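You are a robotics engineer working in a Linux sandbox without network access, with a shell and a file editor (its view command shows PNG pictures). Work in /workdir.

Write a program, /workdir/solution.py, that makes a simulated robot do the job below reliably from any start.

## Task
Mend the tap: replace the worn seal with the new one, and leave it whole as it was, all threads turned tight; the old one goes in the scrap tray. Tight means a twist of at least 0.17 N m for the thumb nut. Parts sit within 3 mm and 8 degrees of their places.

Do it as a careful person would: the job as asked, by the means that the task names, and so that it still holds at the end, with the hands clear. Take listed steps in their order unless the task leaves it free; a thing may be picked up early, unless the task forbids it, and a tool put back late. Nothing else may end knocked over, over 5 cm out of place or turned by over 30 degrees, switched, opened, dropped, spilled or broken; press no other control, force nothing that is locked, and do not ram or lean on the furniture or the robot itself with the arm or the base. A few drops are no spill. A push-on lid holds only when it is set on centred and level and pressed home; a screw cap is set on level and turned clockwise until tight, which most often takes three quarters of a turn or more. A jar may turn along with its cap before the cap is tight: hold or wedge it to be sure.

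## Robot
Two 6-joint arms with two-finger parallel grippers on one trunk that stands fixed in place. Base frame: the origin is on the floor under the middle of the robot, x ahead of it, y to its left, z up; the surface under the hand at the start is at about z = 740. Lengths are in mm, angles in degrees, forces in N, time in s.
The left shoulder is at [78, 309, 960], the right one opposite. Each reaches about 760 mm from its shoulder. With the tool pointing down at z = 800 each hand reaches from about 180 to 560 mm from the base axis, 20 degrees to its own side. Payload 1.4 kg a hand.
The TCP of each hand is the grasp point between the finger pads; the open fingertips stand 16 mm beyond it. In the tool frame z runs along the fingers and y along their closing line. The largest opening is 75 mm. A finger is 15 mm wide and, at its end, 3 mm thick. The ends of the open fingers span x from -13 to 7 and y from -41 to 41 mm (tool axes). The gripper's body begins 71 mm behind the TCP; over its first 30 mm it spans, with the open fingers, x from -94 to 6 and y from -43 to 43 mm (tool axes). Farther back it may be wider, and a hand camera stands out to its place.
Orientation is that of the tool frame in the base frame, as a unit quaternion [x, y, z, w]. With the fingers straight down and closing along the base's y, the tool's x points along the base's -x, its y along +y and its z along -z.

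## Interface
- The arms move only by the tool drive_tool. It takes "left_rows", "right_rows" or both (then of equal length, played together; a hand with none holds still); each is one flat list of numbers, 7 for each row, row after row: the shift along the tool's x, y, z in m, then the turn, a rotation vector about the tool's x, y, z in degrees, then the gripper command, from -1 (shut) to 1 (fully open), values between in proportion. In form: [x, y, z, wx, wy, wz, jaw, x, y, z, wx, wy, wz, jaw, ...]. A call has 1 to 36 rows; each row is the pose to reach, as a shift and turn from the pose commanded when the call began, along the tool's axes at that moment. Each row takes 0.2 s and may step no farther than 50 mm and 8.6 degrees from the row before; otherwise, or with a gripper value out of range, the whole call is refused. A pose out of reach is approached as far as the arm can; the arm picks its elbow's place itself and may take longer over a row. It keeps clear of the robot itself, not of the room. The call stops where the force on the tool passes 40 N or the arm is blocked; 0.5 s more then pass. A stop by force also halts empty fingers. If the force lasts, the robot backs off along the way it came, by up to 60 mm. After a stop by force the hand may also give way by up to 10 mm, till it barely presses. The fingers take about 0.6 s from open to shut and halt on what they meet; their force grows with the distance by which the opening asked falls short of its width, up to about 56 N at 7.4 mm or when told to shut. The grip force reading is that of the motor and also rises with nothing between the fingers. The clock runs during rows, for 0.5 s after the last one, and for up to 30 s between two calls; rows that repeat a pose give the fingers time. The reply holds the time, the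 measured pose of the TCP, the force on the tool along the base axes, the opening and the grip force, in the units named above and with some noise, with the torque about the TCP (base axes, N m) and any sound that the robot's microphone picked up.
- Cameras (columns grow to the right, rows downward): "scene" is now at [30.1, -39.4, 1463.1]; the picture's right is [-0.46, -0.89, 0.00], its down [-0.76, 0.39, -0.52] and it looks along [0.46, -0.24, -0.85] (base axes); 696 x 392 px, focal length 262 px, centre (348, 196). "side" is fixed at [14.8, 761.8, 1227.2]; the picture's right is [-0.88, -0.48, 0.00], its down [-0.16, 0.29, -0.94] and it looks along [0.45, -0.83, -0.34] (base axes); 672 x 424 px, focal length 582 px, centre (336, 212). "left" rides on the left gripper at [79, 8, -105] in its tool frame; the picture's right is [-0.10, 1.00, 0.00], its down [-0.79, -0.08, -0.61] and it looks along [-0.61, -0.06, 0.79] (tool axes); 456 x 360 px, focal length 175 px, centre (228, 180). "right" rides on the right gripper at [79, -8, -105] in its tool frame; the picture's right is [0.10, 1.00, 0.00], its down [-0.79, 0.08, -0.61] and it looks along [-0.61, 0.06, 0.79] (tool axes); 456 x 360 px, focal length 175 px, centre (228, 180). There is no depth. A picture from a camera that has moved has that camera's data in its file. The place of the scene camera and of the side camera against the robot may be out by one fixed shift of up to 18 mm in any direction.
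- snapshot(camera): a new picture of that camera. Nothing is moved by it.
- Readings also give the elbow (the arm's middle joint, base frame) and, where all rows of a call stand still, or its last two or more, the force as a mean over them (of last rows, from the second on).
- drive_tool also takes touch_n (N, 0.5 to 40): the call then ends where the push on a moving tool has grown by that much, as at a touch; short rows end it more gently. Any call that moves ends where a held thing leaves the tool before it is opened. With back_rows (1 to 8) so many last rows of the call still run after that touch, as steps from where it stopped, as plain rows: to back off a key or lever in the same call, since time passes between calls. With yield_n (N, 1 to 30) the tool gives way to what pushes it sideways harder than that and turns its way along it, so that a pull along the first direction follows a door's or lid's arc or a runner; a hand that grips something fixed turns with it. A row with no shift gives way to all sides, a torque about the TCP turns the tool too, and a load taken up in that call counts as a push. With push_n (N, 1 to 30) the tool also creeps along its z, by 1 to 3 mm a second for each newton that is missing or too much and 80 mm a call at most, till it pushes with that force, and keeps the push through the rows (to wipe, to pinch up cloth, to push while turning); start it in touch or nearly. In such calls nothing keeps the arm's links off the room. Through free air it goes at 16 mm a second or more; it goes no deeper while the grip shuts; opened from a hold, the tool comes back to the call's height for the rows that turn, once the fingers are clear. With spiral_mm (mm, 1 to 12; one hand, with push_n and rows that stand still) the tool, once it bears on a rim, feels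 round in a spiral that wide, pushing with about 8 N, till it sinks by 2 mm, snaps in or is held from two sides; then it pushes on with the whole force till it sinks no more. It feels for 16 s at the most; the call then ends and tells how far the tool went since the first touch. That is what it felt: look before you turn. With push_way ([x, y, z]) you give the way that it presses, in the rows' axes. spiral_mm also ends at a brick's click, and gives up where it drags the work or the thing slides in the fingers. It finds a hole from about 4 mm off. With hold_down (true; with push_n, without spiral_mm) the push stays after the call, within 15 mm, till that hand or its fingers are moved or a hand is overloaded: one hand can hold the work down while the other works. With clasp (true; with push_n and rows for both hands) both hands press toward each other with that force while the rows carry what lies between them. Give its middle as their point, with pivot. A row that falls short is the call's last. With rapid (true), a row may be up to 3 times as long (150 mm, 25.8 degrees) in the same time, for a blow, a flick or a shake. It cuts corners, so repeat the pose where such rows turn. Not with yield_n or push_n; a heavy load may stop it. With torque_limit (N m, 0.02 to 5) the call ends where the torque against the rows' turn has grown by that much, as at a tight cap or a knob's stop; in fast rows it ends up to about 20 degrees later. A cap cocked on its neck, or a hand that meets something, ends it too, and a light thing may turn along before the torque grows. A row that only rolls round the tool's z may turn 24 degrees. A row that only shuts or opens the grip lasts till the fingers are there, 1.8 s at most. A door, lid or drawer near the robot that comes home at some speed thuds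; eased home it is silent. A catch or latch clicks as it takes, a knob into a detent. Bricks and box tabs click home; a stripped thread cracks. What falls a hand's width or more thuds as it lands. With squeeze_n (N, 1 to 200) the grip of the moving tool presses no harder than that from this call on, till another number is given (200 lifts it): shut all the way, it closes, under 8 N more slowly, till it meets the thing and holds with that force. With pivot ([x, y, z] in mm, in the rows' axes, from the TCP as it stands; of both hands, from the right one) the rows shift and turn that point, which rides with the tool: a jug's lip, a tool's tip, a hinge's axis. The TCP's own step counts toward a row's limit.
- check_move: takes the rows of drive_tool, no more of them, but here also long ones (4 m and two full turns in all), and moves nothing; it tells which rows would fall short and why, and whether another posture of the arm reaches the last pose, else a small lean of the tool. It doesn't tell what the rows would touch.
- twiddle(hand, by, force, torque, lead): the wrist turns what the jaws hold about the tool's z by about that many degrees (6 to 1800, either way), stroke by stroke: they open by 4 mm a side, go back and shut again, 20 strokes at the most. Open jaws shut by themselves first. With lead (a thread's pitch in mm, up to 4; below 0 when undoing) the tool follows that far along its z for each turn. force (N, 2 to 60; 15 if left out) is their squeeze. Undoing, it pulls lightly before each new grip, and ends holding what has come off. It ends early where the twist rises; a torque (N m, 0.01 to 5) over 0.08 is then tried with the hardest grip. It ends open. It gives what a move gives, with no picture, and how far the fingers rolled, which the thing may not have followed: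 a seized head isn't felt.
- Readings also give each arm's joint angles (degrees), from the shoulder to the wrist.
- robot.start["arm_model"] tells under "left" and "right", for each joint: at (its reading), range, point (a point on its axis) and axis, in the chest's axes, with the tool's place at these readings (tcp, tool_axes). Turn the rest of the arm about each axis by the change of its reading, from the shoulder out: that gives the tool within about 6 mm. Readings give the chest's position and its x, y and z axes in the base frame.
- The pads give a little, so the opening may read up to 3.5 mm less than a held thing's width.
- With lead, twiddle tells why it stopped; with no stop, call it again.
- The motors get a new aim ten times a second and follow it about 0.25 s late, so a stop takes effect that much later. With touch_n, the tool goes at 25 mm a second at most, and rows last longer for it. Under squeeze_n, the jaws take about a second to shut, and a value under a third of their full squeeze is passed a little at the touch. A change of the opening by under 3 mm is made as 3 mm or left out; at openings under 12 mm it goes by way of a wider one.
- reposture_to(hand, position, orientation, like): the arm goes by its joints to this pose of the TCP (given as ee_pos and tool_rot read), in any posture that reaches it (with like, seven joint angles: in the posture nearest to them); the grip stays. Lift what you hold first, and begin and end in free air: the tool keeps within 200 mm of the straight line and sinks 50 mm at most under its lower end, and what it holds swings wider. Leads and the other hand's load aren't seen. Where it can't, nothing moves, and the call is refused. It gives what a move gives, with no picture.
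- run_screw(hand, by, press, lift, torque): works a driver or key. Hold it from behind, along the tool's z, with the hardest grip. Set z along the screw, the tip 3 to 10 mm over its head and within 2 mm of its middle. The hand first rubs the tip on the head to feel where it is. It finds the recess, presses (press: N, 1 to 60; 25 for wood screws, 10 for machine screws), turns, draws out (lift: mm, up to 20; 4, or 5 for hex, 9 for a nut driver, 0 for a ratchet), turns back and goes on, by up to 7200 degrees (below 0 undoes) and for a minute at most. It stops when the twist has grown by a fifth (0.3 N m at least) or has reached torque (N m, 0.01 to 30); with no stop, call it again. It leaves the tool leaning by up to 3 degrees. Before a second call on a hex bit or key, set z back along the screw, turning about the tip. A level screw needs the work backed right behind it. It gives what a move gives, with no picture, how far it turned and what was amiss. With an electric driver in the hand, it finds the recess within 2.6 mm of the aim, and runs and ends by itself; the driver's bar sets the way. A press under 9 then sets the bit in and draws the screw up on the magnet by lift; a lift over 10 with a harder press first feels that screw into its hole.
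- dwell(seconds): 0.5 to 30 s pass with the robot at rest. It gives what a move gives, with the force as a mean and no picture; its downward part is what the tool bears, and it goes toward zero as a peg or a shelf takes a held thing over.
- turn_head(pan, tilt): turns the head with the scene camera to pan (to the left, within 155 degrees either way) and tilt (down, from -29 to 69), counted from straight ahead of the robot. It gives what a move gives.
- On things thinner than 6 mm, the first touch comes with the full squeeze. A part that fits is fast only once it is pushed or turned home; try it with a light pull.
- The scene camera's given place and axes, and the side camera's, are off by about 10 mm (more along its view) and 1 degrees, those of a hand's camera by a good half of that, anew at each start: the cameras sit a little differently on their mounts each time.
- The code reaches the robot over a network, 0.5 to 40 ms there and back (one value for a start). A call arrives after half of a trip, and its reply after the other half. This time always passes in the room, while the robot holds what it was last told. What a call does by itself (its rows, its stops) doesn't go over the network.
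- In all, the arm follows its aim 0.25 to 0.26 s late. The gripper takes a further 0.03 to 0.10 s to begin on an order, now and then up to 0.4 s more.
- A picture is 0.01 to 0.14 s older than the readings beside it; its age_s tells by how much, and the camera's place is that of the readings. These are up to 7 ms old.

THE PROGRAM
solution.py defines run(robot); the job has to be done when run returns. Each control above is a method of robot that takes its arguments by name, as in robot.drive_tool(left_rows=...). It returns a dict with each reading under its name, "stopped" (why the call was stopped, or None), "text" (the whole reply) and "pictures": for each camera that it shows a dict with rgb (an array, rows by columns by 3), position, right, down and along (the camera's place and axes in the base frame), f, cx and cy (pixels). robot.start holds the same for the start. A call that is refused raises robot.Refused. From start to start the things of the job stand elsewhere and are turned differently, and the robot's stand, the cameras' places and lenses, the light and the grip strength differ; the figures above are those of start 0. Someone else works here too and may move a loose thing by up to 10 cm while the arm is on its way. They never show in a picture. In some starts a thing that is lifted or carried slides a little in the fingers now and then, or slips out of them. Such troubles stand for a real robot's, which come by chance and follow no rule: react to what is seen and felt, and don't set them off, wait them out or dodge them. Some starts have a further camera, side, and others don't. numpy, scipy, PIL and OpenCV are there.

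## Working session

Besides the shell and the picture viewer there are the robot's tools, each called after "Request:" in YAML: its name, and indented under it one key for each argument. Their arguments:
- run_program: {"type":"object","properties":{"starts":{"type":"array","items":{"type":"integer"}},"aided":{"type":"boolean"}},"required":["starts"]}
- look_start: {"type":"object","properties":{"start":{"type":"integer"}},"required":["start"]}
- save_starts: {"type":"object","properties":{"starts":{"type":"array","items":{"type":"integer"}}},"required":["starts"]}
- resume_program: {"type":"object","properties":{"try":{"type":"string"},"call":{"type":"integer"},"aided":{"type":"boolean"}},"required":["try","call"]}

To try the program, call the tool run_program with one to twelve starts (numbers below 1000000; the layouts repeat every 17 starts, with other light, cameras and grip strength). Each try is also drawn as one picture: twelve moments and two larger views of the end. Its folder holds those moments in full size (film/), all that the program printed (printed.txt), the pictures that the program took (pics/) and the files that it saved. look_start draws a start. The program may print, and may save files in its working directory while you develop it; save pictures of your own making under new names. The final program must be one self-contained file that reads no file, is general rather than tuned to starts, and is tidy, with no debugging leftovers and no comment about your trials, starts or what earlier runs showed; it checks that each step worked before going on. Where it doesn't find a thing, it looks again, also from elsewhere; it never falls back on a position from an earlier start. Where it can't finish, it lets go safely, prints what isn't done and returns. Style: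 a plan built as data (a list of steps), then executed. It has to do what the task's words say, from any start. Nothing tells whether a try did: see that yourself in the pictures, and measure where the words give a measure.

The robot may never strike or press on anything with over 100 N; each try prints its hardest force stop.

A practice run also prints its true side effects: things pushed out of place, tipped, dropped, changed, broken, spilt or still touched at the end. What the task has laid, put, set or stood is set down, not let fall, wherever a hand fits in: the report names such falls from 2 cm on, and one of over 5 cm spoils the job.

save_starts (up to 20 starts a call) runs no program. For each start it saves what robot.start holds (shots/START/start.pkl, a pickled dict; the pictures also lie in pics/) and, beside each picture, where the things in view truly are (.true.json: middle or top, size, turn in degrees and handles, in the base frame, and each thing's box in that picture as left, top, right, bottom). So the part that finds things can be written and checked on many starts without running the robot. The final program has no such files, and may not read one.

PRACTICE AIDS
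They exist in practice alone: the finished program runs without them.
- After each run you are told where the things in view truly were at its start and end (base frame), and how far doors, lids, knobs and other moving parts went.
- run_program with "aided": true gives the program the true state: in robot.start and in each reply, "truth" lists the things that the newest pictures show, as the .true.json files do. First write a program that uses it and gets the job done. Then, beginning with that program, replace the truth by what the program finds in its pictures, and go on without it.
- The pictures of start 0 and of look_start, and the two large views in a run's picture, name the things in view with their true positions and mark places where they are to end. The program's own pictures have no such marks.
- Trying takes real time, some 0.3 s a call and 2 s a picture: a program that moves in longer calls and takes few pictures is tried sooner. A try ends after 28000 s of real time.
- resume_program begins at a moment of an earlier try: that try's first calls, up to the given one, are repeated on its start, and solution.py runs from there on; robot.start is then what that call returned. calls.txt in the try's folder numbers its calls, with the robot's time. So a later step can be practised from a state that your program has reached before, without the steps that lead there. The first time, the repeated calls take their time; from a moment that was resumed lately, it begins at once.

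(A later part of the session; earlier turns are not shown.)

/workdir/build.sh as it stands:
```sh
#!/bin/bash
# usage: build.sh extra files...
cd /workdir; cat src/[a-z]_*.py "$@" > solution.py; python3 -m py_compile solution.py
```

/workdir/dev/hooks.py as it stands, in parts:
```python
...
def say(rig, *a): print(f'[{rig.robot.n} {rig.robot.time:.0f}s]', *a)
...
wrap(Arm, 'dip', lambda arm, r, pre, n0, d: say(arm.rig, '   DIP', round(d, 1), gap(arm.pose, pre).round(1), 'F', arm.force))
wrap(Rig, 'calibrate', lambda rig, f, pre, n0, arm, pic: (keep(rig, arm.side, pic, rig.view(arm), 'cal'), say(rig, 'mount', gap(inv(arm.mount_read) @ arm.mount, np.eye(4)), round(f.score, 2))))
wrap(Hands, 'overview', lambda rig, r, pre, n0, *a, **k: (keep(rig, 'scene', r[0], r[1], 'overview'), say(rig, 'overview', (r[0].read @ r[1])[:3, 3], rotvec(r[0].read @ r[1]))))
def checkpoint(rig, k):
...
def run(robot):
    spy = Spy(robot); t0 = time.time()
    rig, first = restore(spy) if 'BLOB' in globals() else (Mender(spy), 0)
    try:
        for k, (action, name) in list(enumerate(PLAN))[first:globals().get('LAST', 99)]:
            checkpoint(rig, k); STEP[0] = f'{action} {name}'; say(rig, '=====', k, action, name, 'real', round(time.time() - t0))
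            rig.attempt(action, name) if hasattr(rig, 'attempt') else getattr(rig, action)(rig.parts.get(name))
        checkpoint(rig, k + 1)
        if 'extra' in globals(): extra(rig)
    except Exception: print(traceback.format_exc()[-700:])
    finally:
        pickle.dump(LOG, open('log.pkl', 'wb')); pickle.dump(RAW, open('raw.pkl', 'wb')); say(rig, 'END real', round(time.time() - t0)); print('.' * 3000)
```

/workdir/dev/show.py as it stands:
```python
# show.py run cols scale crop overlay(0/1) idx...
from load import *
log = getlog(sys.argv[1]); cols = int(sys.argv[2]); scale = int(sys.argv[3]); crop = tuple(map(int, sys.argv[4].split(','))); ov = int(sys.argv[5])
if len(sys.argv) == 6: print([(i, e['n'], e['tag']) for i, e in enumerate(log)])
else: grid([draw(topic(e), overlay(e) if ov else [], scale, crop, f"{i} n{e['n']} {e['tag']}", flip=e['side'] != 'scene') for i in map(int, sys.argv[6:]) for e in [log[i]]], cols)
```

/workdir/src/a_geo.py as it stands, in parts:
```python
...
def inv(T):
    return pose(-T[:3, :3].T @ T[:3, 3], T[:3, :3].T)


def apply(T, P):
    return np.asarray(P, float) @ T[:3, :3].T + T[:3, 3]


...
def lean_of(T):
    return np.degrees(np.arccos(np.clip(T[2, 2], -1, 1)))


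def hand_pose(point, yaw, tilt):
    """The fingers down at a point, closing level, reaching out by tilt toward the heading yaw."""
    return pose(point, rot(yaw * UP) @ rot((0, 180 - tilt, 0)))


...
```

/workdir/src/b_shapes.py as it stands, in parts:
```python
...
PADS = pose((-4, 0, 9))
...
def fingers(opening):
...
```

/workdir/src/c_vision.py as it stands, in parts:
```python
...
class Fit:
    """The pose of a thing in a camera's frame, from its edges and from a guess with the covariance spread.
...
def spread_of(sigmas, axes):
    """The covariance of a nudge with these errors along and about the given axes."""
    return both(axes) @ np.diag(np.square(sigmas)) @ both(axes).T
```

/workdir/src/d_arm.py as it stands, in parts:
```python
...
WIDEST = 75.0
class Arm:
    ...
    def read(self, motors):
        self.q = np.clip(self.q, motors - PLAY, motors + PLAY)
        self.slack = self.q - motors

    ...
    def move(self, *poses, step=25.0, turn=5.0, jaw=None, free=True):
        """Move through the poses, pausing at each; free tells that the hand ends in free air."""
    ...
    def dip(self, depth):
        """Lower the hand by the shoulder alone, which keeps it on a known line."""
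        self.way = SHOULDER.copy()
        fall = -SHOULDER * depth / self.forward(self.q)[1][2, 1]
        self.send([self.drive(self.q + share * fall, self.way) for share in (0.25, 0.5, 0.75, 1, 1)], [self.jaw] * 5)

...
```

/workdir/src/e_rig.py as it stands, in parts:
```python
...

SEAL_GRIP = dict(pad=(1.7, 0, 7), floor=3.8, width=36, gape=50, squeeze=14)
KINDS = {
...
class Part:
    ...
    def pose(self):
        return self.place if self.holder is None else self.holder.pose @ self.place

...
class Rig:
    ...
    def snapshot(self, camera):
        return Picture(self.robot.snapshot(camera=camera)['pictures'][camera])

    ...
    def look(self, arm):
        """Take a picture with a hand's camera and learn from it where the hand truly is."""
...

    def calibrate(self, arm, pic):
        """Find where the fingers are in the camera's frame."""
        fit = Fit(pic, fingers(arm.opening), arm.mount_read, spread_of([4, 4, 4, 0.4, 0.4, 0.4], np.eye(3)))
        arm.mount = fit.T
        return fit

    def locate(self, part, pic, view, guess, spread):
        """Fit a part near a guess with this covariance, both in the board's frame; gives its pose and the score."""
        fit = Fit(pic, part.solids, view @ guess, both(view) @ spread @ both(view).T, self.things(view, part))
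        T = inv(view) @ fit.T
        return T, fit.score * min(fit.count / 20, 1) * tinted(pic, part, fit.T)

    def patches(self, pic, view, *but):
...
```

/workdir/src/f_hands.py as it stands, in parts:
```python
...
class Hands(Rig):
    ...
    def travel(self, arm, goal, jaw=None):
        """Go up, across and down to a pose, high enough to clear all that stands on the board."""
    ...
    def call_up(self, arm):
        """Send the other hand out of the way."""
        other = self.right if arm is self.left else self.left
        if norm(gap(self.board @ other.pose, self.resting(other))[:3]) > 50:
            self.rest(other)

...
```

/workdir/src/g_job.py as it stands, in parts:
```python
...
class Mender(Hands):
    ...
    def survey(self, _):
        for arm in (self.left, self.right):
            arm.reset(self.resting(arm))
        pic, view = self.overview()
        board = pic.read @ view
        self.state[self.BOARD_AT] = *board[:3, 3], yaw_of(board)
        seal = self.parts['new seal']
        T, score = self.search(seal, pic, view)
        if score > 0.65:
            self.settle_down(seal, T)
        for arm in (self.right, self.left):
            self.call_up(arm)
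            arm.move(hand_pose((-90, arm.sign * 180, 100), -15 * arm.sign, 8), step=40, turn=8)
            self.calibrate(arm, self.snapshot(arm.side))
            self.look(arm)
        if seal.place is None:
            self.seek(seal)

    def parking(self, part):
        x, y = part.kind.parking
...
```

Request:
run_program:
  starts: [2,3]
  aided: true

```text
start 2: the program ran to its end; ended at 60 s after 54 calls; force stops 0; side effects: none; picture: runs/017_start2/film.png
truly, at the start (base frame, mm): new seal middle [510.0, 184.0, 758.0], turned 136.0 degrees; valve body middle [467.0, -66.0, 819.0], turned -90.0 degrees; nozzle flange middle [472.0, -50.0, 865.0], turned -90.0 degrees; thumb nut middle [472.0, -4.0, 853.0], turned -90.0 degrees; thumb nut middle [472.0, -96.0, 853.0], turned -90.0 degrees; tap scrap top [472.0, -315.0, 756.0], turned -90.0 degrees; tap stand middle [472.0, -50.0, 804.0], turned -90.0 degrees; scrap tray middle [472.0, -315.0, 766.0], turned -90.0 degrees; green parts board middle [472.0, -50.0, 746.0], turned -90.0 degrees
truly, at the end (base frame, mm): new seal middle [511.0, 182.0, 758.0], turned 134.0 degrees; valve body middle [467.0, -66.0, 819.0], turned -90.0 degrees; nozzle flange middle [472.0, -50.0, 865.0], turned -90.0 degrees; thumb nut middle [472.0, -4.0, 853.0], turned -90.0 degrees; thumb nut middle [472.0, -96.0, 853.0], turned -90.0 degrees; tap scrap top [472.0, -315.0, 756.0], turned -90.0 degrees; tap stand middle [472.0, -50.0, 804.0], turned -90.0 degrees; green parts board middle [472.0, -50.0, 746.0], turned -90.0 degrees; scrap tray middle [472.0, -315.0, 766.0], turned -90.0 degrees; blue work t-shirt middle [655.0, 518.0, 784.0], its own corners (two of the hem, then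 the upper outer ends) [[749.0, 527.0, 745.0], [644.0, 499.0, 742.0], [735.0, 647.0, 752.0], [724.0, 458.0, 741.0]], the middle of its top edge [544.0, 550.0, 745.0], 12% lying open; tap leaflet middle [781.0, -145.0, 873.0], turned -109.0 degrees
........................................................................................................................................................................................................................................................................................................................................................................................................................................................................................................................................................................................................................................................................................................................................................................................................................................................................................................................................................................................................................................................................................................................................................................................................................................................................................................................................................................................................................................................................................................................................................................................................................................................................................................................................................................................................................................................................................................................................................................................................................................................................................................................................................................................................................................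...........................................................................................................................................................................................................................................................................................................................................................

start 3: the program ran to its end; ended at 74 s after 72 calls; force stops 0; side effects: none; picture: runs/017_start3/film.png
truly, at the start (base frame, mm): new seal middle [543.0, 260.0, 758.0], turned -7.0 degrees; valve body middle [466.0, 34.0, 819.0], turned -90.0 degrees; nozzle flange middle [472.0, 50.0, 865.0], turned -90.0 degrees; thumb nut middle [472.0, 96.0, 853.0], turned -90.0 degrees; thumb nut middle [472.0, 4.0, 853.0], turned -90.0 degrees; tap scrap top [472.0, -215.0, 756.0], turned -90.0 degrees; tap stand middle [472.0, 50.0, 804.0], turned -90.0 degrees; green parts board middle [472.0, 50.0, 746.0], turned -90.0 degrees; scrap tray middle [472.0, -215.0, 766.0], turned -90.0 degrees
truly, at the end (base frame, mm): new seal middle [455.0, 198.0, 758.0], turned -7.0 degrees; valve body middle [467.0, 34.0, 819.0], turned -90.0 degrees; nozzle flange middle [472.0, 50.0, 865.0], turned -90.0 degrees; thumb nut middle [472.0, 96.0, 853.0], turned -90.0 degrees; thumb nut middle [472.0, 4.0, 853.0], turned -90.0 degrees; tap scrap top [472.0, -215.0, 756.0], turned -90.0 degrees; tap stand middle [472.0, 50.0, 804.0], turned -90.0 degrees; green parts board middle [472.0, 50.0, 746.0], turned -90.0 degrees; scrap tray middle [472.0, -215.0, 766.0], turned -90.0 degrees; tap leaflet middle [768.0, 21.0, 873.0], turned -104.0 degrees
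................................................................................................................................................................................................................................................................................................................................................................................................................................................................................................................................................................................................................................................................................................................................................................................................................................................................................................................................................................................................................................................................................................................................................................................................................................................................................................................................................................................................................................................................................................................................................................................................................................................................................................................................................................................................................................................................................................................................................................................................................................................................................................................................................................................................................................................................................................................................................................................................................................................................................................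...................................................................................................
```

```bash
cd /workdir && for k in 2 3; do grep -v "^\.\.\.\." runs/017_start$k/printed.txt | cut -c1-150 | tail -n +12 | grep -v "look#"; echo; done
```

```text
[14 16s]    move l [-20. 130.  14.] miss [ 3.2 -0.9  1.4 -0.2 -0.4  0.2] F [2.  0.3 2.8] load 0.0
[16 18s]    move l [-20. 130.   3.] miss [ 2.2 -1.5  2.  -0.3 -0.4  0.2] F [ 0.9 -0.5  2.7] load 0.0
[17 20s]    DIP 4 [-1.5  0.8 -3.8  0.2  0.4 -0. ] F [-5.8  2.9  1.8]
[18 20s] TOUCH 10 lean 9.9 [-5.3 -5.3 -7.1 -7.1]
[19 22s]    DIP 7 [-0.1  0.  -0.3  0.   0.  -0. ] F [-3.3  1.6  4.4]
[20 22s] TOUCH 10 lean 9.8 [-5.3 -5.2 -7.  -7. ]
[21 23s]    DIP 10 [-0.2  0.1 -0.4  0.   0.   0. ] F [-5.4  2.4  6.3]
[22 23s] TOUCH 10 lean 9.6 [-5.2 -5.1 -7.  -6.9]
[23 26s]    move l [-20. 130.  30.] miss [-0.3  0.4 -2.9  0.3  0.4 -0.4] F [-1.6  1.4 -3.5] load 0.0
[24 27s]    move l [-20. 130.  37.] miss [ 0.7 -0.4  1.2  0.   0.   0. ] F [-1.6  1.6 -3.7] load 0.0
[25 30s]    move l [-20. 130.  30.] miss [-0.2  1.1 -1.1  0.2  0.2  0.3] F [0.9 0.2 3. ] load 0.0
[27 31s]    move l [-20. 130.  14.] miss [ 0.1 -0.5 -0.6 -0.   0.1  0.2] F [-0.9  1.4  2.9] load 0.0
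[29 33s]    move l [-20. 130.   3.] miss [ 2.1 -1.6  3.8 -0.1 -0.4 -0.3] F [-0.5  0.9  5. ] load 0.0
[30 35s]    DIP 4 [-0.   0.1 -0.   0.  -0.   0. ] F [-3.8  1.3  5. ]
[31 35s] TOUCH 35 lean 35.3 [ 3.2  3.2 -2.8 -2.8]
[32 36s]    DIP 7 [-0.  0. -0.  0.  0.  0.] F [-5.4  3.   6.6]
[33 36s] TOUCH 35 lean 35.3 [ 3.2  3.2 -2.8 -2.8]
[34 38s]    DIP 10 [-0.  0. -0.  0.  0.  0.] F [-5.6  2.7  8.9]
[35 38s] TOUCH 35 lean 35.3 [ 3.1  3.1 -2.9 -2.9]
[36 40s]    move l [-20. 130.  30.] miss [ 0.6 -0.4  2.8 -0.1 -0.6 -0.4] F [-1.4  0.9 -4.5] load 0.0
[37 42s]    move l [ 35. 235.  40.] miss [ 0.9  4.8 -1.8 -0.1 -0.1  0.6] F [-8.6  2.4  0. ] load 0.0
[38 42s]    new seal [ 37.1 231.8   0.2] [-0. -0.  0.] moved [ 1.1 -3.2  0.2] score 0.85 true-est [ 0.9  2.2 -0.2] yaw 226 tilt 0
[39 44s]    move l [ 36. 232.  26.] miss [-2.1 -2.8 -0.9 -0.1  0.6 -0.3] F [-7.7  3.7  1.6] load 0.0
[40 44s]    new seal [ 36.6 231.8   0.3] [-0. -0.  0.] moved [-0.5  0.   0.2] score 0.81 true-est [ 1.4  2.2 -0.3] yaw 226 tilt 0
[42 46s]    settle True 2 from [-3.  -4.9 -1.6] to [-0.3 -0.4  1.1 -0.   0.2 -0.4]
[43 48s]    move l [ 36. 232.  17.] miss [ 3.2 -1.5  5.6 -0.2 -0.8 -0.1] F [ 0.2 -0.5  3.2] load 0.0
[44 48s]    new seal [ 36.  231.6   0.5] [-0. -0.  0.] moved [-0.7 -0.2  0.2] score 0.73 true-est [ 2.   2.4 -0.5] yaw 226 tilt 0
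[47 51s]    settle True 3 from [ 2.3 -0.5  5.6] to [-0.5  0.2 -1.2  0.2  0.5  0.1]
[50 55s]    settle False 3 from [ 1.1 -0.2  2.8] to [ 0.4 -0.2 -1.   0.1  0.3  0.2]
[51 57s]    grip 0 35.2 5.8 shift [ 0.1 -0.   0.2]
[52 57s]    new seal [ 35.6 231.4   0.5] [ 0.  -0.3 -0. ] moved [ 0.4 -0.2  0. ] score 0.33 true-est [ 1.4  0.6 -0.5] yaw 226 tilt 0
[52 57s]    new seal [ 37.9 230.7   0.5] [-0.5 -2.3 -0. ] moved [ 2.7 -0.9  0. ] score 0.51 true-est [-0.6  1.2 -0.5] yaw 226 tilt 0
[53 59s]    move l [ 35. 232.  32.] miss [ 1.8 -0.5  1.7 -0.1 -0.2  0. ] F [ 1.9  0.3 -2.5] load 0
   STOPPED 54 stopped in row 1 (left hand): the held thing left the tool; the commanded pose is now the measured one
   TEXT 54 stopped in row 1 (left hand): the held thing left the tool; the commanded pose is now the measured one
~~~^^^^^^^^^^^^^^^^^^^^^^^^^
  File "solution.py", line 1337, in g
    r = f(self, *a, **k); after(self, r, pre, n0, *a, **k); return r
  File "solution.py", line 594, in move
    self.send(commands, [self.jaw if jaw is None else jaw] * len(commands))
    ~~~~~~~~~^^^^^^^^^^^^^^^^^^^^^^^^^^^^^^^^^^^^^^^^^^^^^^^^^^^^^^^^^^^^^^
  File "solution.py", line 1337, in g
    r = f(self, *a, **k); after(self, r, pre, n0, *a, **k); return r
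  File "solution.py", line 555, in send
    raise Trouble(f"the {self.side} hand was stopped: {reply['stopped']}")
<run_path>.Trouble: the left hand was stopped: stopped in row 1 (left hand): the held thing left the tool; the commanded pose is now the measured one

[54 60s] END real 88

[14 17s]    move l [-20. 130.  14.] miss [ 2.2  0.7  1.1 -0.1 -0.5 -0. ] F [-0.6  1.1  2.6] load 0.0
[16 19s]    move l [-20. 130.   3.] miss [ 1.6  0.6  7.6  0.  -0.3 -0.1] F [-3.1  1.3  6.3] load 0.0
[17 20s]    DIP 4 [-0.3  0.1 -0.2  0.   0.1  0. ] F [-7.   2.1  4. ]
[18 20s] TOUCH 10 lean 10.2 [4.3 4.4 2.5 2.5]
[19 22s]    DIP 7 [ 0.  -0.   0.1  0.   0.   0. ] F [-6.5  0.8  5.9]
[20 22s] TOUCH 10 lean 10.2 [4.3 4.4 2.5 2.6]
[21 24s]    DIP 10 [-0.  0. -0.  0.  0. -0.] F [-5.2  0.9  7.1]
[22 24s] TOUCH 10 lean 10.2 [4.3 4.3 2.4 2.5]
[23 26s]    move l [-20. 130.  30.] miss [-1.8  1.8 -4.2  0.3  0.8 -0.1] F [-1.5  1.4 -4.2] load 0.0
[24 27s]    move l [-22. 132.  36.] miss [-0.1  0.   1.3 -0.1 -0.2  0. ] F [-0.8  1.  -3.2] load 0.0
[25 30s]    move l [-20. 130.  30.] miss [ 1.5  0.9  0.9 -0.  -0.1  0.2] F [0.9 0.9 3.4] load 0.0
[27 32s]    move l [-20. 130.  14.] miss [-0.7  1.9 -2.1  0.1  0.3 -0.1] F [0.1 2.4 4.1] load 0.0
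[29 33s]    move l [-20. 130.   3.] miss [-0.3  2.2  8.4  0.2  0.1 -0. ] F [-4.3  4.4 12.7] load 0.0
[30 35s]    DIP 4 [-0.2  0.  -0.1  0.   0.  -0. ] F [-4.5  2.2  7.3]
[31 35s] TOUCH 35 lean 34.8 [7.2 7.4 1.3 1.4]
[32 36s]    DIP 7 [-0.3  0.1 -0.2  0.   0.1  0. ] F [-6.1  3.   8.5]
[33 36s] TOUCH 35 lean 34.9 [7.2 7.4 1.3 1.5]
[34 38s]    DIP 10 [-0.3  0.1 -0.1  0.   0.1  0. ] F [-9.4  2.8 10.2]
[35 38s] TOUCH 35 lean 34.8 [7.2 7.4 1.3 1.5]
[36 40s]    move l [-20. 130.  30.] miss [ 3.  -0.2  4.6 -0.4 -0.8  0.2] F [ 0.8  1.  -4.1] load 0.0
[37 42s]    move l [ 69. 212.  40.] miss [-0.3 -0.  -0.2 -0.   0.  -0.2] F [-10.1   0.3   0.5] load 0.0
[38 42s]    new seal [ 70.9 211.    0.1] [-0. -0.  0.] moved [ 1.1 -0.8  0.1] score 0.99 true-est [ 0.1 -1.  -0.1] yaw 83 tilt 0
[39 44s]    move l [ 70. 211.  26.] miss [-0.7 -0.3 -2.4  0.1  0.3  0.1] F [-7.8  1.   2.1] load 0.0
[40 44s]    new seal [ 70.8 211.3   0.1] [ 0. -0.  0.] moved [-0.1  0.2  0. ] score 1.0 true-est [ 0.2 -1.3 -0.1] yaw 83 tilt 0
[41 45s]    settle True 1 from [-0.4 -0.8 -3.1] to [ 1.9 -0.6  2.9  0.  -0.5  0.1]
[42 46s]    move l [ 70. 211.  17.] miss [ 0.5 -0.5  2.2  0.  -0.2  0.1] F [ 0.7 -0.1  2.6] load 0.0
[43 46s]    new seal [ 70.7 211.4   0.1] [ 0. -0.  0.] moved [-0.1  0.1 -0. ] score 0.96 true-est [ 0.3 -1.3 -0.1] yaw 83 tilt 0
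[45 49s]    settle True 2 from [-1.1 -0.4  1.3] to [-0.5 -0.1  0.8  0.2  0.3 -0.4]
[48 52s]    settle False 3 from [ 1.2 -0.2  4.9] to [-0.6 -0.2  1.1  0.1 -0.2 -0.2]
[49 54s]    grip 0 35.8 4.1 shift [ 0.2 -0.   0. ]
[50 54s]    new seal [ 70.9 211.4   0.1] [-0.  -1.3 -0.1] moved [0.5 0.2 0. ] score 0.89 true-est [ 0.2 -1.4 -0.1] yaw 83 tilt 0
[51 56s]    move l [ 69. 211.  33.] miss [-2.2  0.1 -5.1  0.   0.7 -0. ] F [-0.8  0.1 -4.6] load 0
[52 58s]    move l [ 69. 211.  37.] miss [-1.5  0.1 -5.   0.   0.6 -0. ] F [-0.2  0.5 -4.5] load 0
[53 59s]    grip 0 35.8 3.7 shift [-0.1  0.  -0. ]
[54 59s]    new seal [ 69.4 211.6  19.1] [ 0.  -0.9 -0.1] moved [ 0.3  0.  -0.3] score 0.96 true-est [-0.3 -1.6 -0.1] yaw 83 tilt 0
[55 60s]    grip 0 35.2 9.6 shift [-0.  0. -0.]
[56 60s]    new seal [ 69.6 211.7  19.1] [ 0.  -1.  -0.2] moved [ 0.2 -0.  -0.1] score 0.92 true-est [-0.5 -1.7 -0.1] yaw 83 tilt 0
[57 62s]    grip 0 35.0 16.9 shift [-0.  0. -0.]
[58 62s]    new seal [ 69.6 211.7  19.1] [ 0.  -1.1 -0.2] moved [ 0. -0.  0.] score 0.91 true-est [-0.5 -1.7 -0.1] yaw 83 tilt 0
[59 63s]    grip 0 35.0 34.5 shift [0. 0. 0.]
[60 63s]    new seal [ 69.7 211.8  19.2] [ 0.  -1.  -0.3] moved [ 0. -0. -0.] score 0.92 true-est [-0.6 -1.8 -0.2] yaw 83 tilt 0
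[61 64s]    grip 0 34.8 58.7 shift [0. 0. 0.]
[62 64s]    new seal [ 69.7 211.8  19.3] [-0.  -1.1 -0.3] moved [-0.1  0.   0.1] score 0.92 true-est [-0.6 -1.8 -0.3] yaw 83 tilt 0
[63 65s]    grip 0 35.0 15.1 shift [ 0.  -0.   0.2]
[64 65s]    new seal [ 69.7 211.9  19.3] [-0.  -1.  -0.3] moved [ 0. -0. -0.] score 0.94 true-est [-0.6 -1.9 -0.3] yaw 83 tilt 0
[65 65s]    new seal [ 69.7 211.9  19.2] [-0.  -1.  -0.4] moved [ 0.  0. -0.] score 0.94 true-est [-0.6 -1.9 -0.2] yaw 83 tilt 0
[66 68s]    move l [-22. 150.  33.] miss [ 0.4 -2.9  2.  -0.1 -0.2  0.1] F [ 7.7 -1.3 -2.7] load 0
[67 68s]    new seal [-21.2 149.9  21.6] [0.3 0.1 0.3] moved [-0.1 -0.   0.2] score 0.79 true-est [ 0.2 -1.9  0.4] yaw 83 tilt 1
[68 70s]    move l [-22. 150.  18.] miss [ 1.5 -0.7  1.7 -0.  -0.4 -0.4] F [-0.9 -0.8  3. ] load 0
[69 72s]    move l [-22. 150.  11.] miss [ 1.8 -0.8  2.9 -0.1 -0.5 -0.2] F [-0.6 -0.6  5. ] load 0.0
[70 73s]    grip 50 50.0 0.1 shift [ 0.3 -0.1  0. ]
[71 74s]    move l [-20. 149.  30.] miss [ 1.7 -0.4 -0.3 -0.  -0.2  0. ] F [ 0.  -0.3 -4.1] load 0.0
[72 74s]    new seal [-17.6 149.2  -0.1] [ 0.  -0.  -0.2] moved [ 0.2  0.1 -0.1] score 0.96 true-est [ 0.6 -1.2  0.1] yaw 83 tilt 0
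[72 74s] END real 116
```

```bash
cd /workdir && for k in 2 3; do grep -v "^\.\.\.\." runs/017_start$k/printed.txt | cut -c1-150 | head -28 | grep "mount\|look#\|overview"; echo; done; grep -h mount runs/016*/printed.txt; cd dev; python3 show.py 17_2 2 2 0,0,456,360 1 3 8 12 15
```

```text
[4 4s] overview [499.65 -63.73 746.48] [-0.8   1.27 -0.77]
[6 6s] mount [ 2.73 -1.11 -6.39  0.21  0.24 -0.09] 0.9
[7 6s] look#2 r jump [ 20.4 -14.5  -4.2] [(0.89, 98), (0.98, 233)] stand [-0.3  0.7 -0. ]
[10 12s] mount [-1.79 -6.7  -2.54 -0.03  0.11 -0.01] 0.61
[11 12s] look#4 l jump [ 15.5  -0.5 -14.7] [(0.85, 115), (0.91, 224)] stand [-0.4  0.3 -0.1]
[13 14s] look#5 l jump [3.9 1.3 2.7] [(0.79, 39), (0.82, 244)] stand [-0.2 -0.1  0. ]
[15 16s] look#6 l jump [ 0.7 -0.1  0.3] [(0.9, 31), (0.82, 232)] stand [-0.3 -0.4  0. ]
[18 20s] look#7 l jump [ 0.2 -0.1 -0.2] [(0.84, 19), (0.76, 216)] stand [-0.2 -0.5  0. ]
[20 22s] look#8 l jump [ 0.2 -0.1  0.3] [(0.84, 19), (0.83, 215)] stand [-0.2 -0.7 -0. ]
[22 23s] look#9 l jump [ 0.3 -0.2  0.5] [(0.84, 19), (0.84, 214)] stand [-0.1 -1.  -0.1]
[26 30s] look#10 l jump [ 1.1 -0.8 -1.1] [(0.95, 43), (0.75, 293)] stand [-0.1 -1.2 -0.1]

[4 4s] overview [483.67  49.7  739.65] [-0.21  2.03 -0.27]
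[6 7s] mount [-3.13 -0.63  8.7   0.36  0.02 -0.22] 0.79
[7 7s] look#2 r jump [  6.   -5.9 -10.9] [(0.93, 118), (0.97, 220)] stand [-0.7  0.8  0.1]
[10 13s] mount [ 2.56  1.34  4.32 -0.02  0.12  0.04] 0.86
[11 13s] look#4 l jump [ 0.2 -3.  -2.6] [(0.75, 114), (0.71, 211)] stand [-0.7  0.8  0.1]
[13 15s] look#5 l jump [ 1.1  0.  -3.8] [(0.64, 33), (0.72, 244)] stand [-0.8  0.7  0.1]
[15 17s] look#6 l jump [-0.2 -0.1 -0.9] [(0.78, 18), (0.76, 237)] stand [-0.7  0.7  0.1]
[18 20s] look#7 l jump [0.4 0.2 0.2] [(0.79, 14), (0.8, 232)] stand [-0.7  0.7  0. ]
[20 22s] look#8 l jump [-0.  -0.1 -0. ] [(0.79, 14), (0.77, 232)] stand [-0.7  0.7  0. ]
[22 24s] look#9 l jump [ 0.1  0.1 -0.1] [(0.79, 14), (0.75, 232)] stand [-0.7  0.7 -0. ]
[26 30s] look#10 l jump [-2.   4.2 -3.9] [(0.9, 40), (0.86, 299)] stand [-0.7  0.4 -0. ]

[6 6s] mount [ 3.38 -1.2  -0.74 -0.32 -0.01  0.23] 0.95
[10 12s] mount [ 5.39  3.38 -4.35  0.54 -0.02 -0.4 ] 0.97
[6 7s] mount [ 6.7   1.93 -3.1  -0.05 -0.12 -0.01] 0.89
[10 13s] mount [ 1.84 -2.43 -8.45 -0.02 -0.07 -0.02] 0.92
[6 7s] mount [ 5.09  0.17  2.14  0.47  0.01 -0.35] 0.89
[10 14s] mount [ 0.79 -0.9   0.57  0.07 -0.11 -0.06] 0.94
```

View /workdir/pics/m.png

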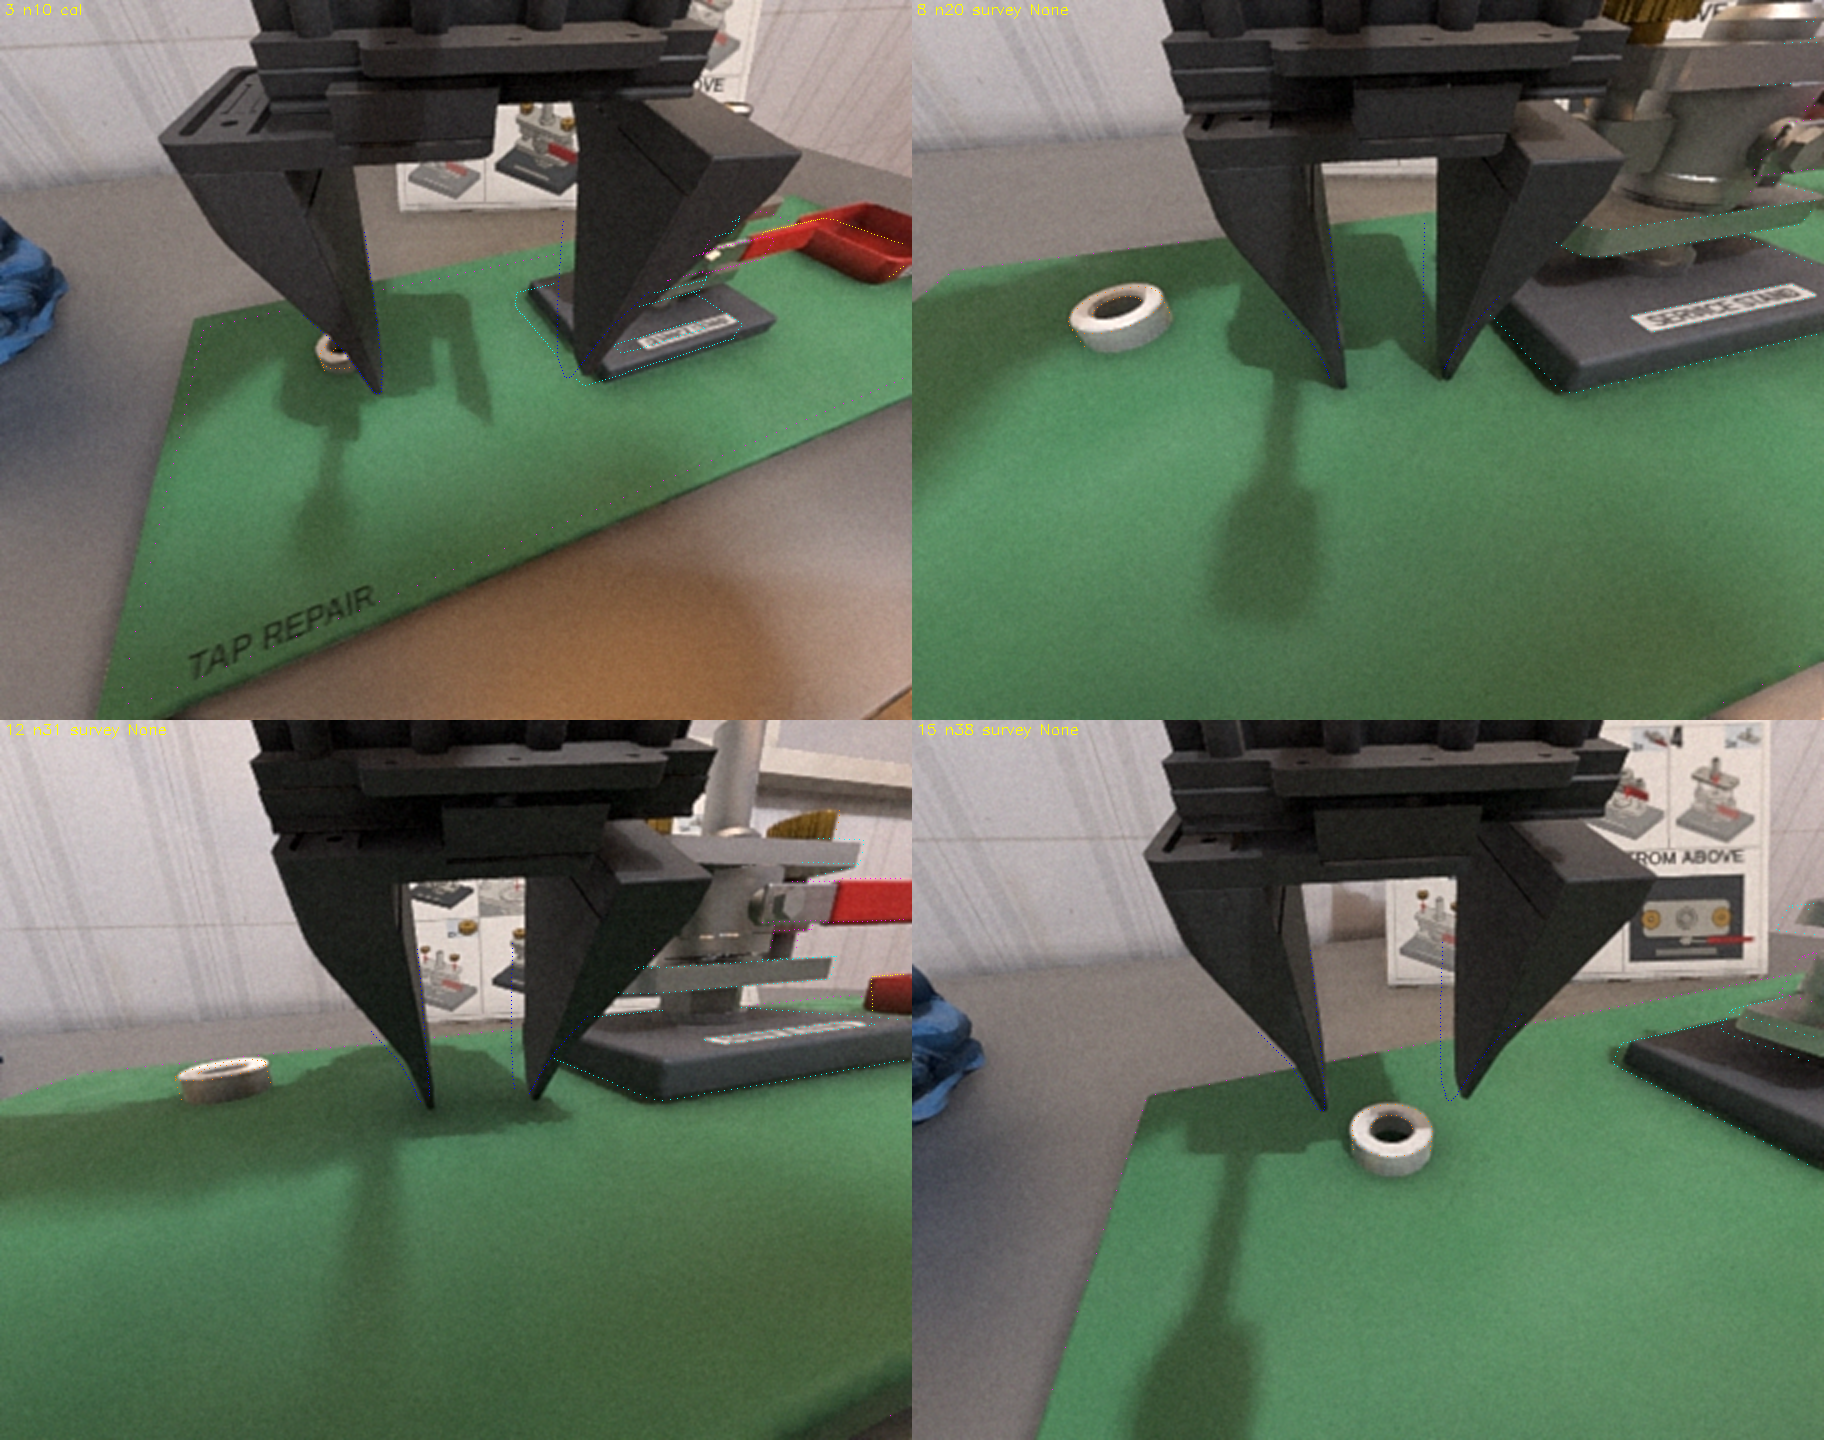

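```bash
cd /workdir && python3 - <<'E'
p='src/e_rig.py'; s=open(p).read()
a=s.index("    def calibrate"); b=s.index("    def locate")
s=s[:a]+'''    def calibrate(self, arm, pic):
        """Find where the wide open fingers are in the camera's frame; gives the score."""
        spread = spread_of([3, 3, 3, 0.4, 0.4, 0.4], np.eye(3))
        shifts = [(0, 0, 0), *itertools.product((-4, 4), (-4, 4), (-6, 6))]
        fits = [Fit(pic, fingers(WIDEST), pose(shift) @ arm.mount_read, spread) for shift in shifts]
        best = max(fits, key=lambda fit: fit.score)
        fit = Fit(pic, fingers(WIDEST), pose(best.T[:3, 3], arm.mount_read[:3, :3]), spread)
        arm.mount = max(fit, best, key=lambda other: other.score + 0.03 * (other is fit)).T
        arm.travel += 10
        return best.score

'''+s[b:]
s=s.replace("floor=3.8, width=36, gape=50, squeeze=14","floor=6, width=36, gape=52, squeeze=40")
open(p,'w').write(s)
p='src/g_job.py'; s=open(p).read()
s=s.replace("""            self.calibrate(arm, self.snapshot(arm.side))
            self.look(arm)
""","""            self.look(arm)
            arm.move(hand_pose((-75, arm.sign * 150, 45), 0, 12), step=15)
            self.calibrate(arm, self.snapshot(arm.side))
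            self.look(arm)
""")
open(p,'w').write(s)
p='dev/hooks.py'; s=open(p).read()
s=s.replace("round(f.score, 2))))\nwrap(Hands","round(f, 2))))\nwrap(Hands").replace("print('.' * 3000)","print(' ' * 3000 + '.')")
open(p,'w').write(s)
E
cat > dev/x1.py <<'E'
LAST = 1
def extra(rig):
  for arm in (rig.left, rig.right):
    rig.call_up(arm); y = arm.sign * 115
    for tilt, jaw in ((12, 30), (32, 30)):
        rig.travel(arm, hand_pose((-60, y, 20), 0, tilt), jaw); rig.look(arm)
        arm.move(hand_pose((-60, y, 4), 0, tilt), step=4, free=False)
        arm.dip(7); arm.dip(5); rig.look(arm)
        tips = apply(arm.pose @ inv(PADS), [(x, y, 16) for x in (-7.5, 2.9) for y in (-16, 16)])
        say(rig, 'TOUCH', arm.side, tilt, 'lean', round(180 - lean_of(arm.pose), 1), tips[:, 2].round(1))
        arm.move(hand_pose((-60, y, 30), 0, tilt), step=8)
E
./build.sh dev/hooks.py dev/x1.py
```

```text
(no output)
```

Request:
run_program:
  starts: [2,3,4,5,7,10]

```text
start 2: the program ran to its end; ended at 63 s after 47 calls; force stops 0; side effects: none; picture: runs/018_start2/film.png
truly, at the start (base frame, mm): new seal middle [510.0, 184.0, 758.0], turned 136.0 degrees; valve body middle [467.0, -66.0, 819.0], turned -90.0 degrees; nozzle flange middle [472.0, -50.0, 865.0], turned -90.0 degrees; thumb nut middle [472.0, -4.0, 853.0], turned -90.0 degrees; thumb nut middle [472.0, -96.0, 853.0], turned -90.0 degrees; tap scrap top [472.0, -315.0, 756.0], turned -90.0 degrees; tap stand middle [472.0, -50.0, 804.0], turned -90.0 degrees; scrap tray middle [472.0, -315.0, 766.0], turned -90.0 degrees; green parts board middle [472.0, -50.0, 746.0], turned -90.0 degrees
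truly, at the end (base frame, mm): new seal middle [510.0, 184.0, 758.0], turned 136.0 degrees; valve body middle [467.0, -66.0, 819.0], turned -90.0 degrees; nozzle flange middle [472.0, -50.0, 865.0], turned -90.0 degrees; thumb nut middle [472.0, -4.0, 853.0], turned -90.0 degrees; thumb nut middle [472.0, -96.0, 853.0], turned -90.0 degrees; worn seal middle [472.0, -50.0, 804.0], turned -90.0 degrees; tap scrap top [472.0, -315.0, 756.0], turned -90.0 degrees; tap stand middle [472.0, -50.0, 804.0], turned -90.0 degrees; green parts board middle [472.0, -50.0, 746.0], turned -90.0 degrees; scrap tray middle [472.0, -315.0, 766.0], turned -90.0 degrees; tap leaflet middle [781.0, -145.0, 873.0], turned -109.0 degrees; blue work t-shirt middle [655.0, 518.0, 784.0], its own corners (two of the hem, then the upper outer ends) [[749.0, 527.0, 745.0], [644.0, 499.0, 742.0], [735.0, 647.0, 752.0], [724.0, 458.0, 741.0]], the middle of its top edge [544.0, 550.0, 745.0], 12% lying open
                                                                                                                                                                                                                                                                                                                                                                                                                                                                                                                                                                                                                                                                                                                                                                                                                                                                                                                                                                                                                                                                                                                                                                                                                                                                                                                                                                                                                                                        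                                                                                                                                                                                                                                                                                                                                                                                                                                                                                                                                                                                                                                                                                                                                                                                                                                                                                                                                                                                                                                                                                                                                          .

start 3: the program ran to its end; ended at 67 s after 47 calls; force stops 0; side effects: none; picture: runs/018_start3/film.png
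truly, at the start (base frame, mm): new seal middle [543.0, 260.0, 758.0], turned -7.0 degrees; valve body middle [466.0, 34.0, 819.0], turned -90.0 degrees; nozzle flange middle [472.0, 50.0, 865.0], turned -90.0 degrees; thumb nut middle [472.0, 96.0, 853.0], turned -90.0 degrees; thumb nut middle [472.0, 4.0, 853.0], turned -90.0 degrees; tap scrap top [472.0, -215.0, 756.0], turned -90.0 degrees; tap stand middle [472.0, 50.0, 804.0], turned -90.0 degrees; green parts board middle [472.0, 50.0, 746.0], turned -90.0 degrees; scrap tray middle [472.0, -215.0, 766.0], turned -90.0 degrees
truly, at the end (base frame, mm): new seal middle [543.0, 260.0, 758.0], turned -7.0 degrees; valve body middle [467.0, 34.0, 819.0], turned -90.0 degrees; nozzle flange middle [472.0, 50.0, 865.0], turned -90.0 degrees; thumb nut middle [472.0, 96.0, 853.0], turned -90.0 degrees; thumb nut middle [472.0, 4.0, 853.0], turned -90.0 degrees; tap scrap top [472.0, -215.0, 756.0], turned -90.0 degrees; tap stand middle [472.0, 50.0, 804.0], turned -90.0 degrees; green parts board middle [472.0, 50.0, 746.0], turned -90.0 degrees; scrap tray middle [472.0, -215.0, 766.0], turned -90.0 degrees; tap leaflet middle [768.0, 21.0, 873.0], turned -104.0 degrees
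                                                                                                                                                                                                                                                                                                                                                                                                                                                                                                                                                                                                                                                                                                                                                                                                                                                                                                                                                                                                                                                                                                                                                                                                                                                                                                                                                                                                                                                                                                                                                                                                                                                                                                                                                                                                                                                                                                                                                                                                                                                                                                                                                                                                                                                                                                                                                                                                                                                                                                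                                                                                                  .

start 4: the program ran to its end; ended at 65 s after 47 calls; force stops 0; side effects: none; picture: runs/018_start4/film.png
truly, at the start (base frame, mm): new seal middle [496.0, 292.0, 758.0], turned -136.0 degrees; valve body middle [466.0, 84.0, 819.0], turned -90.0 degrees; nozzle flange middle [472.0, 100.0, 865.0], turned -90.0 degrees; thumb nut middle [472.0, 146.0, 853.0], turned -90.0 degrees; thumb nut middle [472.0, 54.0, 853.0], turned -90.0 degrees; tap scrap top [472.0, -165.0, 756.0], turned -90.0 degrees; tap stand middle [472.0, 100.0, 804.0], turned -90.0 degrees; green parts board middle [472.0, 100.0, 746.0], turned -90.0 degrees; scrap tray middle [472.0, -165.0, 766.0], turned -90.0 degrees; tap leaflet middle [740.0, 169.0, 873.0], turned -91.0 degrees
truly, at the end (base frame, mm): new seal middle [496.0, 292.0, 758.0], turned -136.0 degrees; valve body middle [467.0, 84.0, 819.0], turned -90.0 degrees; nozzle flange middle [472.0, 100.0, 865.0], turned -90.0 degrees; thumb nut middle [472.0, 146.0, 853.0], turned -90.0 degrees; thumb nut middle [472.0, 54.0, 853.0], turned -90.0 degrees; worn seal middle [472.0, 100.0, 804.0], turned -90.0 degrees; tap scrap top [472.0, -165.0, 756.0], turned -90.0 degrees; tap stand middle [472.0, 100.0, 804.0], turned -90.0 degrees; green parts board middle [472.0, 100.0, 746.0], turned -90.0 degrees; scrap tray middle [472.0, -165.0, 766.0], turned -90.0 degrees; tap leaflet middle [740.0, 169.0, 873.0], turned -91.0 degrees
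                                                                                                                                                                                                                                                                                                                                                                                                                                                                                                                                                                                                                                                                                                                                                                                                                                                                                                                                                                                                                                                                                                                                                                                                                                                                                                                                                                                                                                                                                                                                                                                                                                                                                                                                                                                                                                                                                                                                                                                                                                                                                                                                                                                                                                                                                                                                                                                                                                                                                                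                                                                                                  .

start 5: the program ran to its end; ended at 60 s after 41 calls; force stops 1, the hardest at 40 N; side effects: tap board is still touched; picture: runs/018_start5/film.png
truly, at the start (base frame, mm): new seal middle [408.0, 346.0, 758.0], turned 13.0 degrees; valve body middle [466.0, 84.0, 819.0], turned -90.0 degrees; nozzle flange middle [472.0, 100.0, 865.0], turned -90.0 degrees; thumb nut middle [472.0, 146.0, 853.0], turned -90.0 degrees; thumb nut middle [472.0, 54.0, 853.0], turned -90.0 degrees; tap scrap top [472.0, -165.0, 756.0], turned -90.0 degrees; tap stand middle [472.0, 100.0, 804.0], turned -90.0 degrees; green parts board middle [472.0, 100.0, 746.0], turned -90.0 degrees; scrap tray middle [472.0, -165.0, 766.0], turned -90.0 degrees
truly, at the end (base frame, mm): new seal middle [408.0, 346.0, 758.0], turned 13.0 degrees; valve body middle [467.0, 84.0, 819.0], turned -90.0 degrees; nozzle flange middle [472.0, 100.0, 865.0], turned -90.0 degrees; thumb nut middle [472.0, 146.0, 853.0], turned -90.0 degrees; thumb nut middle [472.0, 54.0, 853.0], turned -90.0 degrees; worn seal middle [472.0, 100.0, 804.0], turned -90.0 degrees; tap scrap top [472.0, -165.0, 756.0], turned -90.0 degrees; tap stand middle [472.0, 100.0, 804.0], turned -90.0 degrees; green parts board middle [472.0, 100.0, 746.0], turned -90.0 degrees; scrap tray middle [472.0, -165.0, 766.0], turned -90.0 degrees; tap leaflet middle [736.0, 78.0, 873.0], turned -84.0 degrees
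                                                                                                                                                                                                                                                                                                                                                                                                                                                                                                                                                                                                                                                                                                                                                                                                                                                                                                                                                                                                                                                                                                                                                                                                                                                                                                                                                                                                                                                                                                                                                                                                                                                                                                                                                                                                                                                                                                                                                                                                                                                                                                                                                                                                                                                                                                                                                                                                                                                                                                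                                                                                                  .

start 7: the program ran to its end; ended at 63 s after 47 calls; force stops 0; side effects: none; picture: runs/018_start7/film.png
truly, at the start (base frame, mm): new seal middle [441.0, 214.0, 758.0], turned -37.0 degrees; valve body middle [416.0, -16.0, 819.0], turned -90.0 degrees; nozzle flange middle [422.0, 0.0, 865.0], turned -90.0 degrees; thumb nut middle [422.0, 46.0, 853.0], turned -90.0 degrees; thumb nut middle [422.0, -46.0, 853.0], turned -90.0 degrees; tap scrap top [422.0, -265.0, 756.0], turned -90.0 degrees; scrap tray middle [422.0, -265.0, 766.0], turned -90.0 degrees; tap stand middle [422.0, 0.0, 804.0], turned -90.0 degrees; green parts board middle [422.0, 0.0, 746.0], turned -90.0 degrees
truly, at the end (base frame, mm): new seal middle [441.0, 214.0, 758.0], turned -37.0 degrees; valve body middle [417.0, -16.0, 819.0], turned -90.0 degrees; nozzle flange middle [422.0, 0.0, 865.0], turned -90.0 degrees; thumb nut middle [422.0, 46.0, 853.0], turned -90.0 degrees; thumb nut middle [422.0, -46.0, 853.0], turned -90.0 degrees; tap scrap top [422.0, -265.0, 756.0], turned -90.0 degrees; tap stand middle [422.0, 0.0, 804.0], turned -90.0 degrees; green parts board middle [422.0, 0.0, 746.0], turned -90.0 degrees; scrap tray middle [422.0, -265.0, 766.0], turned -90.0 degrees; tap leaflet middle [743.0, -63.0, 873.0], turned -86.0 degrees; blue work t-shirt middle [605.0, 568.0, 784.0], its own corners (two of the hem, then the upper outer ends) [[699.0, 577.0, 745.0], [594.0, 549.0, 742.0], [685.0, 697.0, 752.0], [674.0, 508.0, 741.0]], the middle of its top edge [494.0, 600.0, 745.0], 12% lying open
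                                                                                                                                                                                                                                                                                                                                                                                                                                                                                                                                                                                                                                                                                                                                                                                                                                                                                                                                                                                                                                                                                                                                                                                                                                                                                                                                                                                                                                                                                                                                                                                                                                                                                                                                                                                                                                                                                                                                                                                                                                                                                                                                                                                                                                                                                                                                                                                                                                                                                                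                                                                                                  .

start 10: the program ran to its end; ended at 68 s after 47 calls; force stops 0; side effects: none; picture: runs/018_start10/film.png
truly, at the start (base frame, mm): new seal middle [449.0, 273.0, 758.0], turned -24.0 degrees; valve body middle [516.0, 34.0, 819.0], turned -90.0 degrees; nozzle flange middle [522.0, 50.0, 865.0], turned -90.0 degrees; thumb nut middle [522.0, 96.0, 853.0], turned -90.0 degrees; thumb nut middle [522.0, 4.0, 853.0], turned -90.0 degrees; tap scrap top [522.0, -215.0, 756.0], turned -90.0 degrees; tap stand middle [522.0, 50.0, 804.0], turned -90.0 degrees; green parts board middle [522.0, 50.0, 746.0], turned -90.0 degrees; scrap tray middle [522.0, -215.0, 766.0], turned -90.0 degrees
truly, at the end (base frame, mm): new seal middle [449.0, 273.0, 758.0], turned -24.0 degrees; valve body middle [517.0, 34.0, 819.0], turned -90.0 degrees; nozzle flange middle [522.0, 50.0, 865.0], turned -90.0 degrees; thumb nut middle [522.0, 96.0, 853.0], turned -90.0 degrees; thumb nut middle [522.0, 4.0, 853.0], turned -90.0 degrees; tap scrap top [522.0, -215.0, 756.0], turned -90.0 degrees; tap stand middle [522.0, 50.0, 804.0], turned -90.0 degrees; green parts board middle [522.0, 50.0, 746.0], turned -90.0 degrees; scrap tray middle [522.0, -215.0, 766.0], turned -90.0 degrees; tap leaflet middle [817.0, 65.0, 873.0], turned -97.0 degrees
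                                                                                                                                                                                                                                                                                                                                                                                                                                                                                                                                                                                                                                                                                                                                                                                                                                                                                                                                                                                                                                                                                                                                                                                                                                                                                                                                                                                                                                                                                                                                                                                                                                                                                                                                                                                                                                                                                                                                                                                                                                                                                                                                                                                                                                                                                                                                                                                                                                                                                                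                                                                                                  .
```

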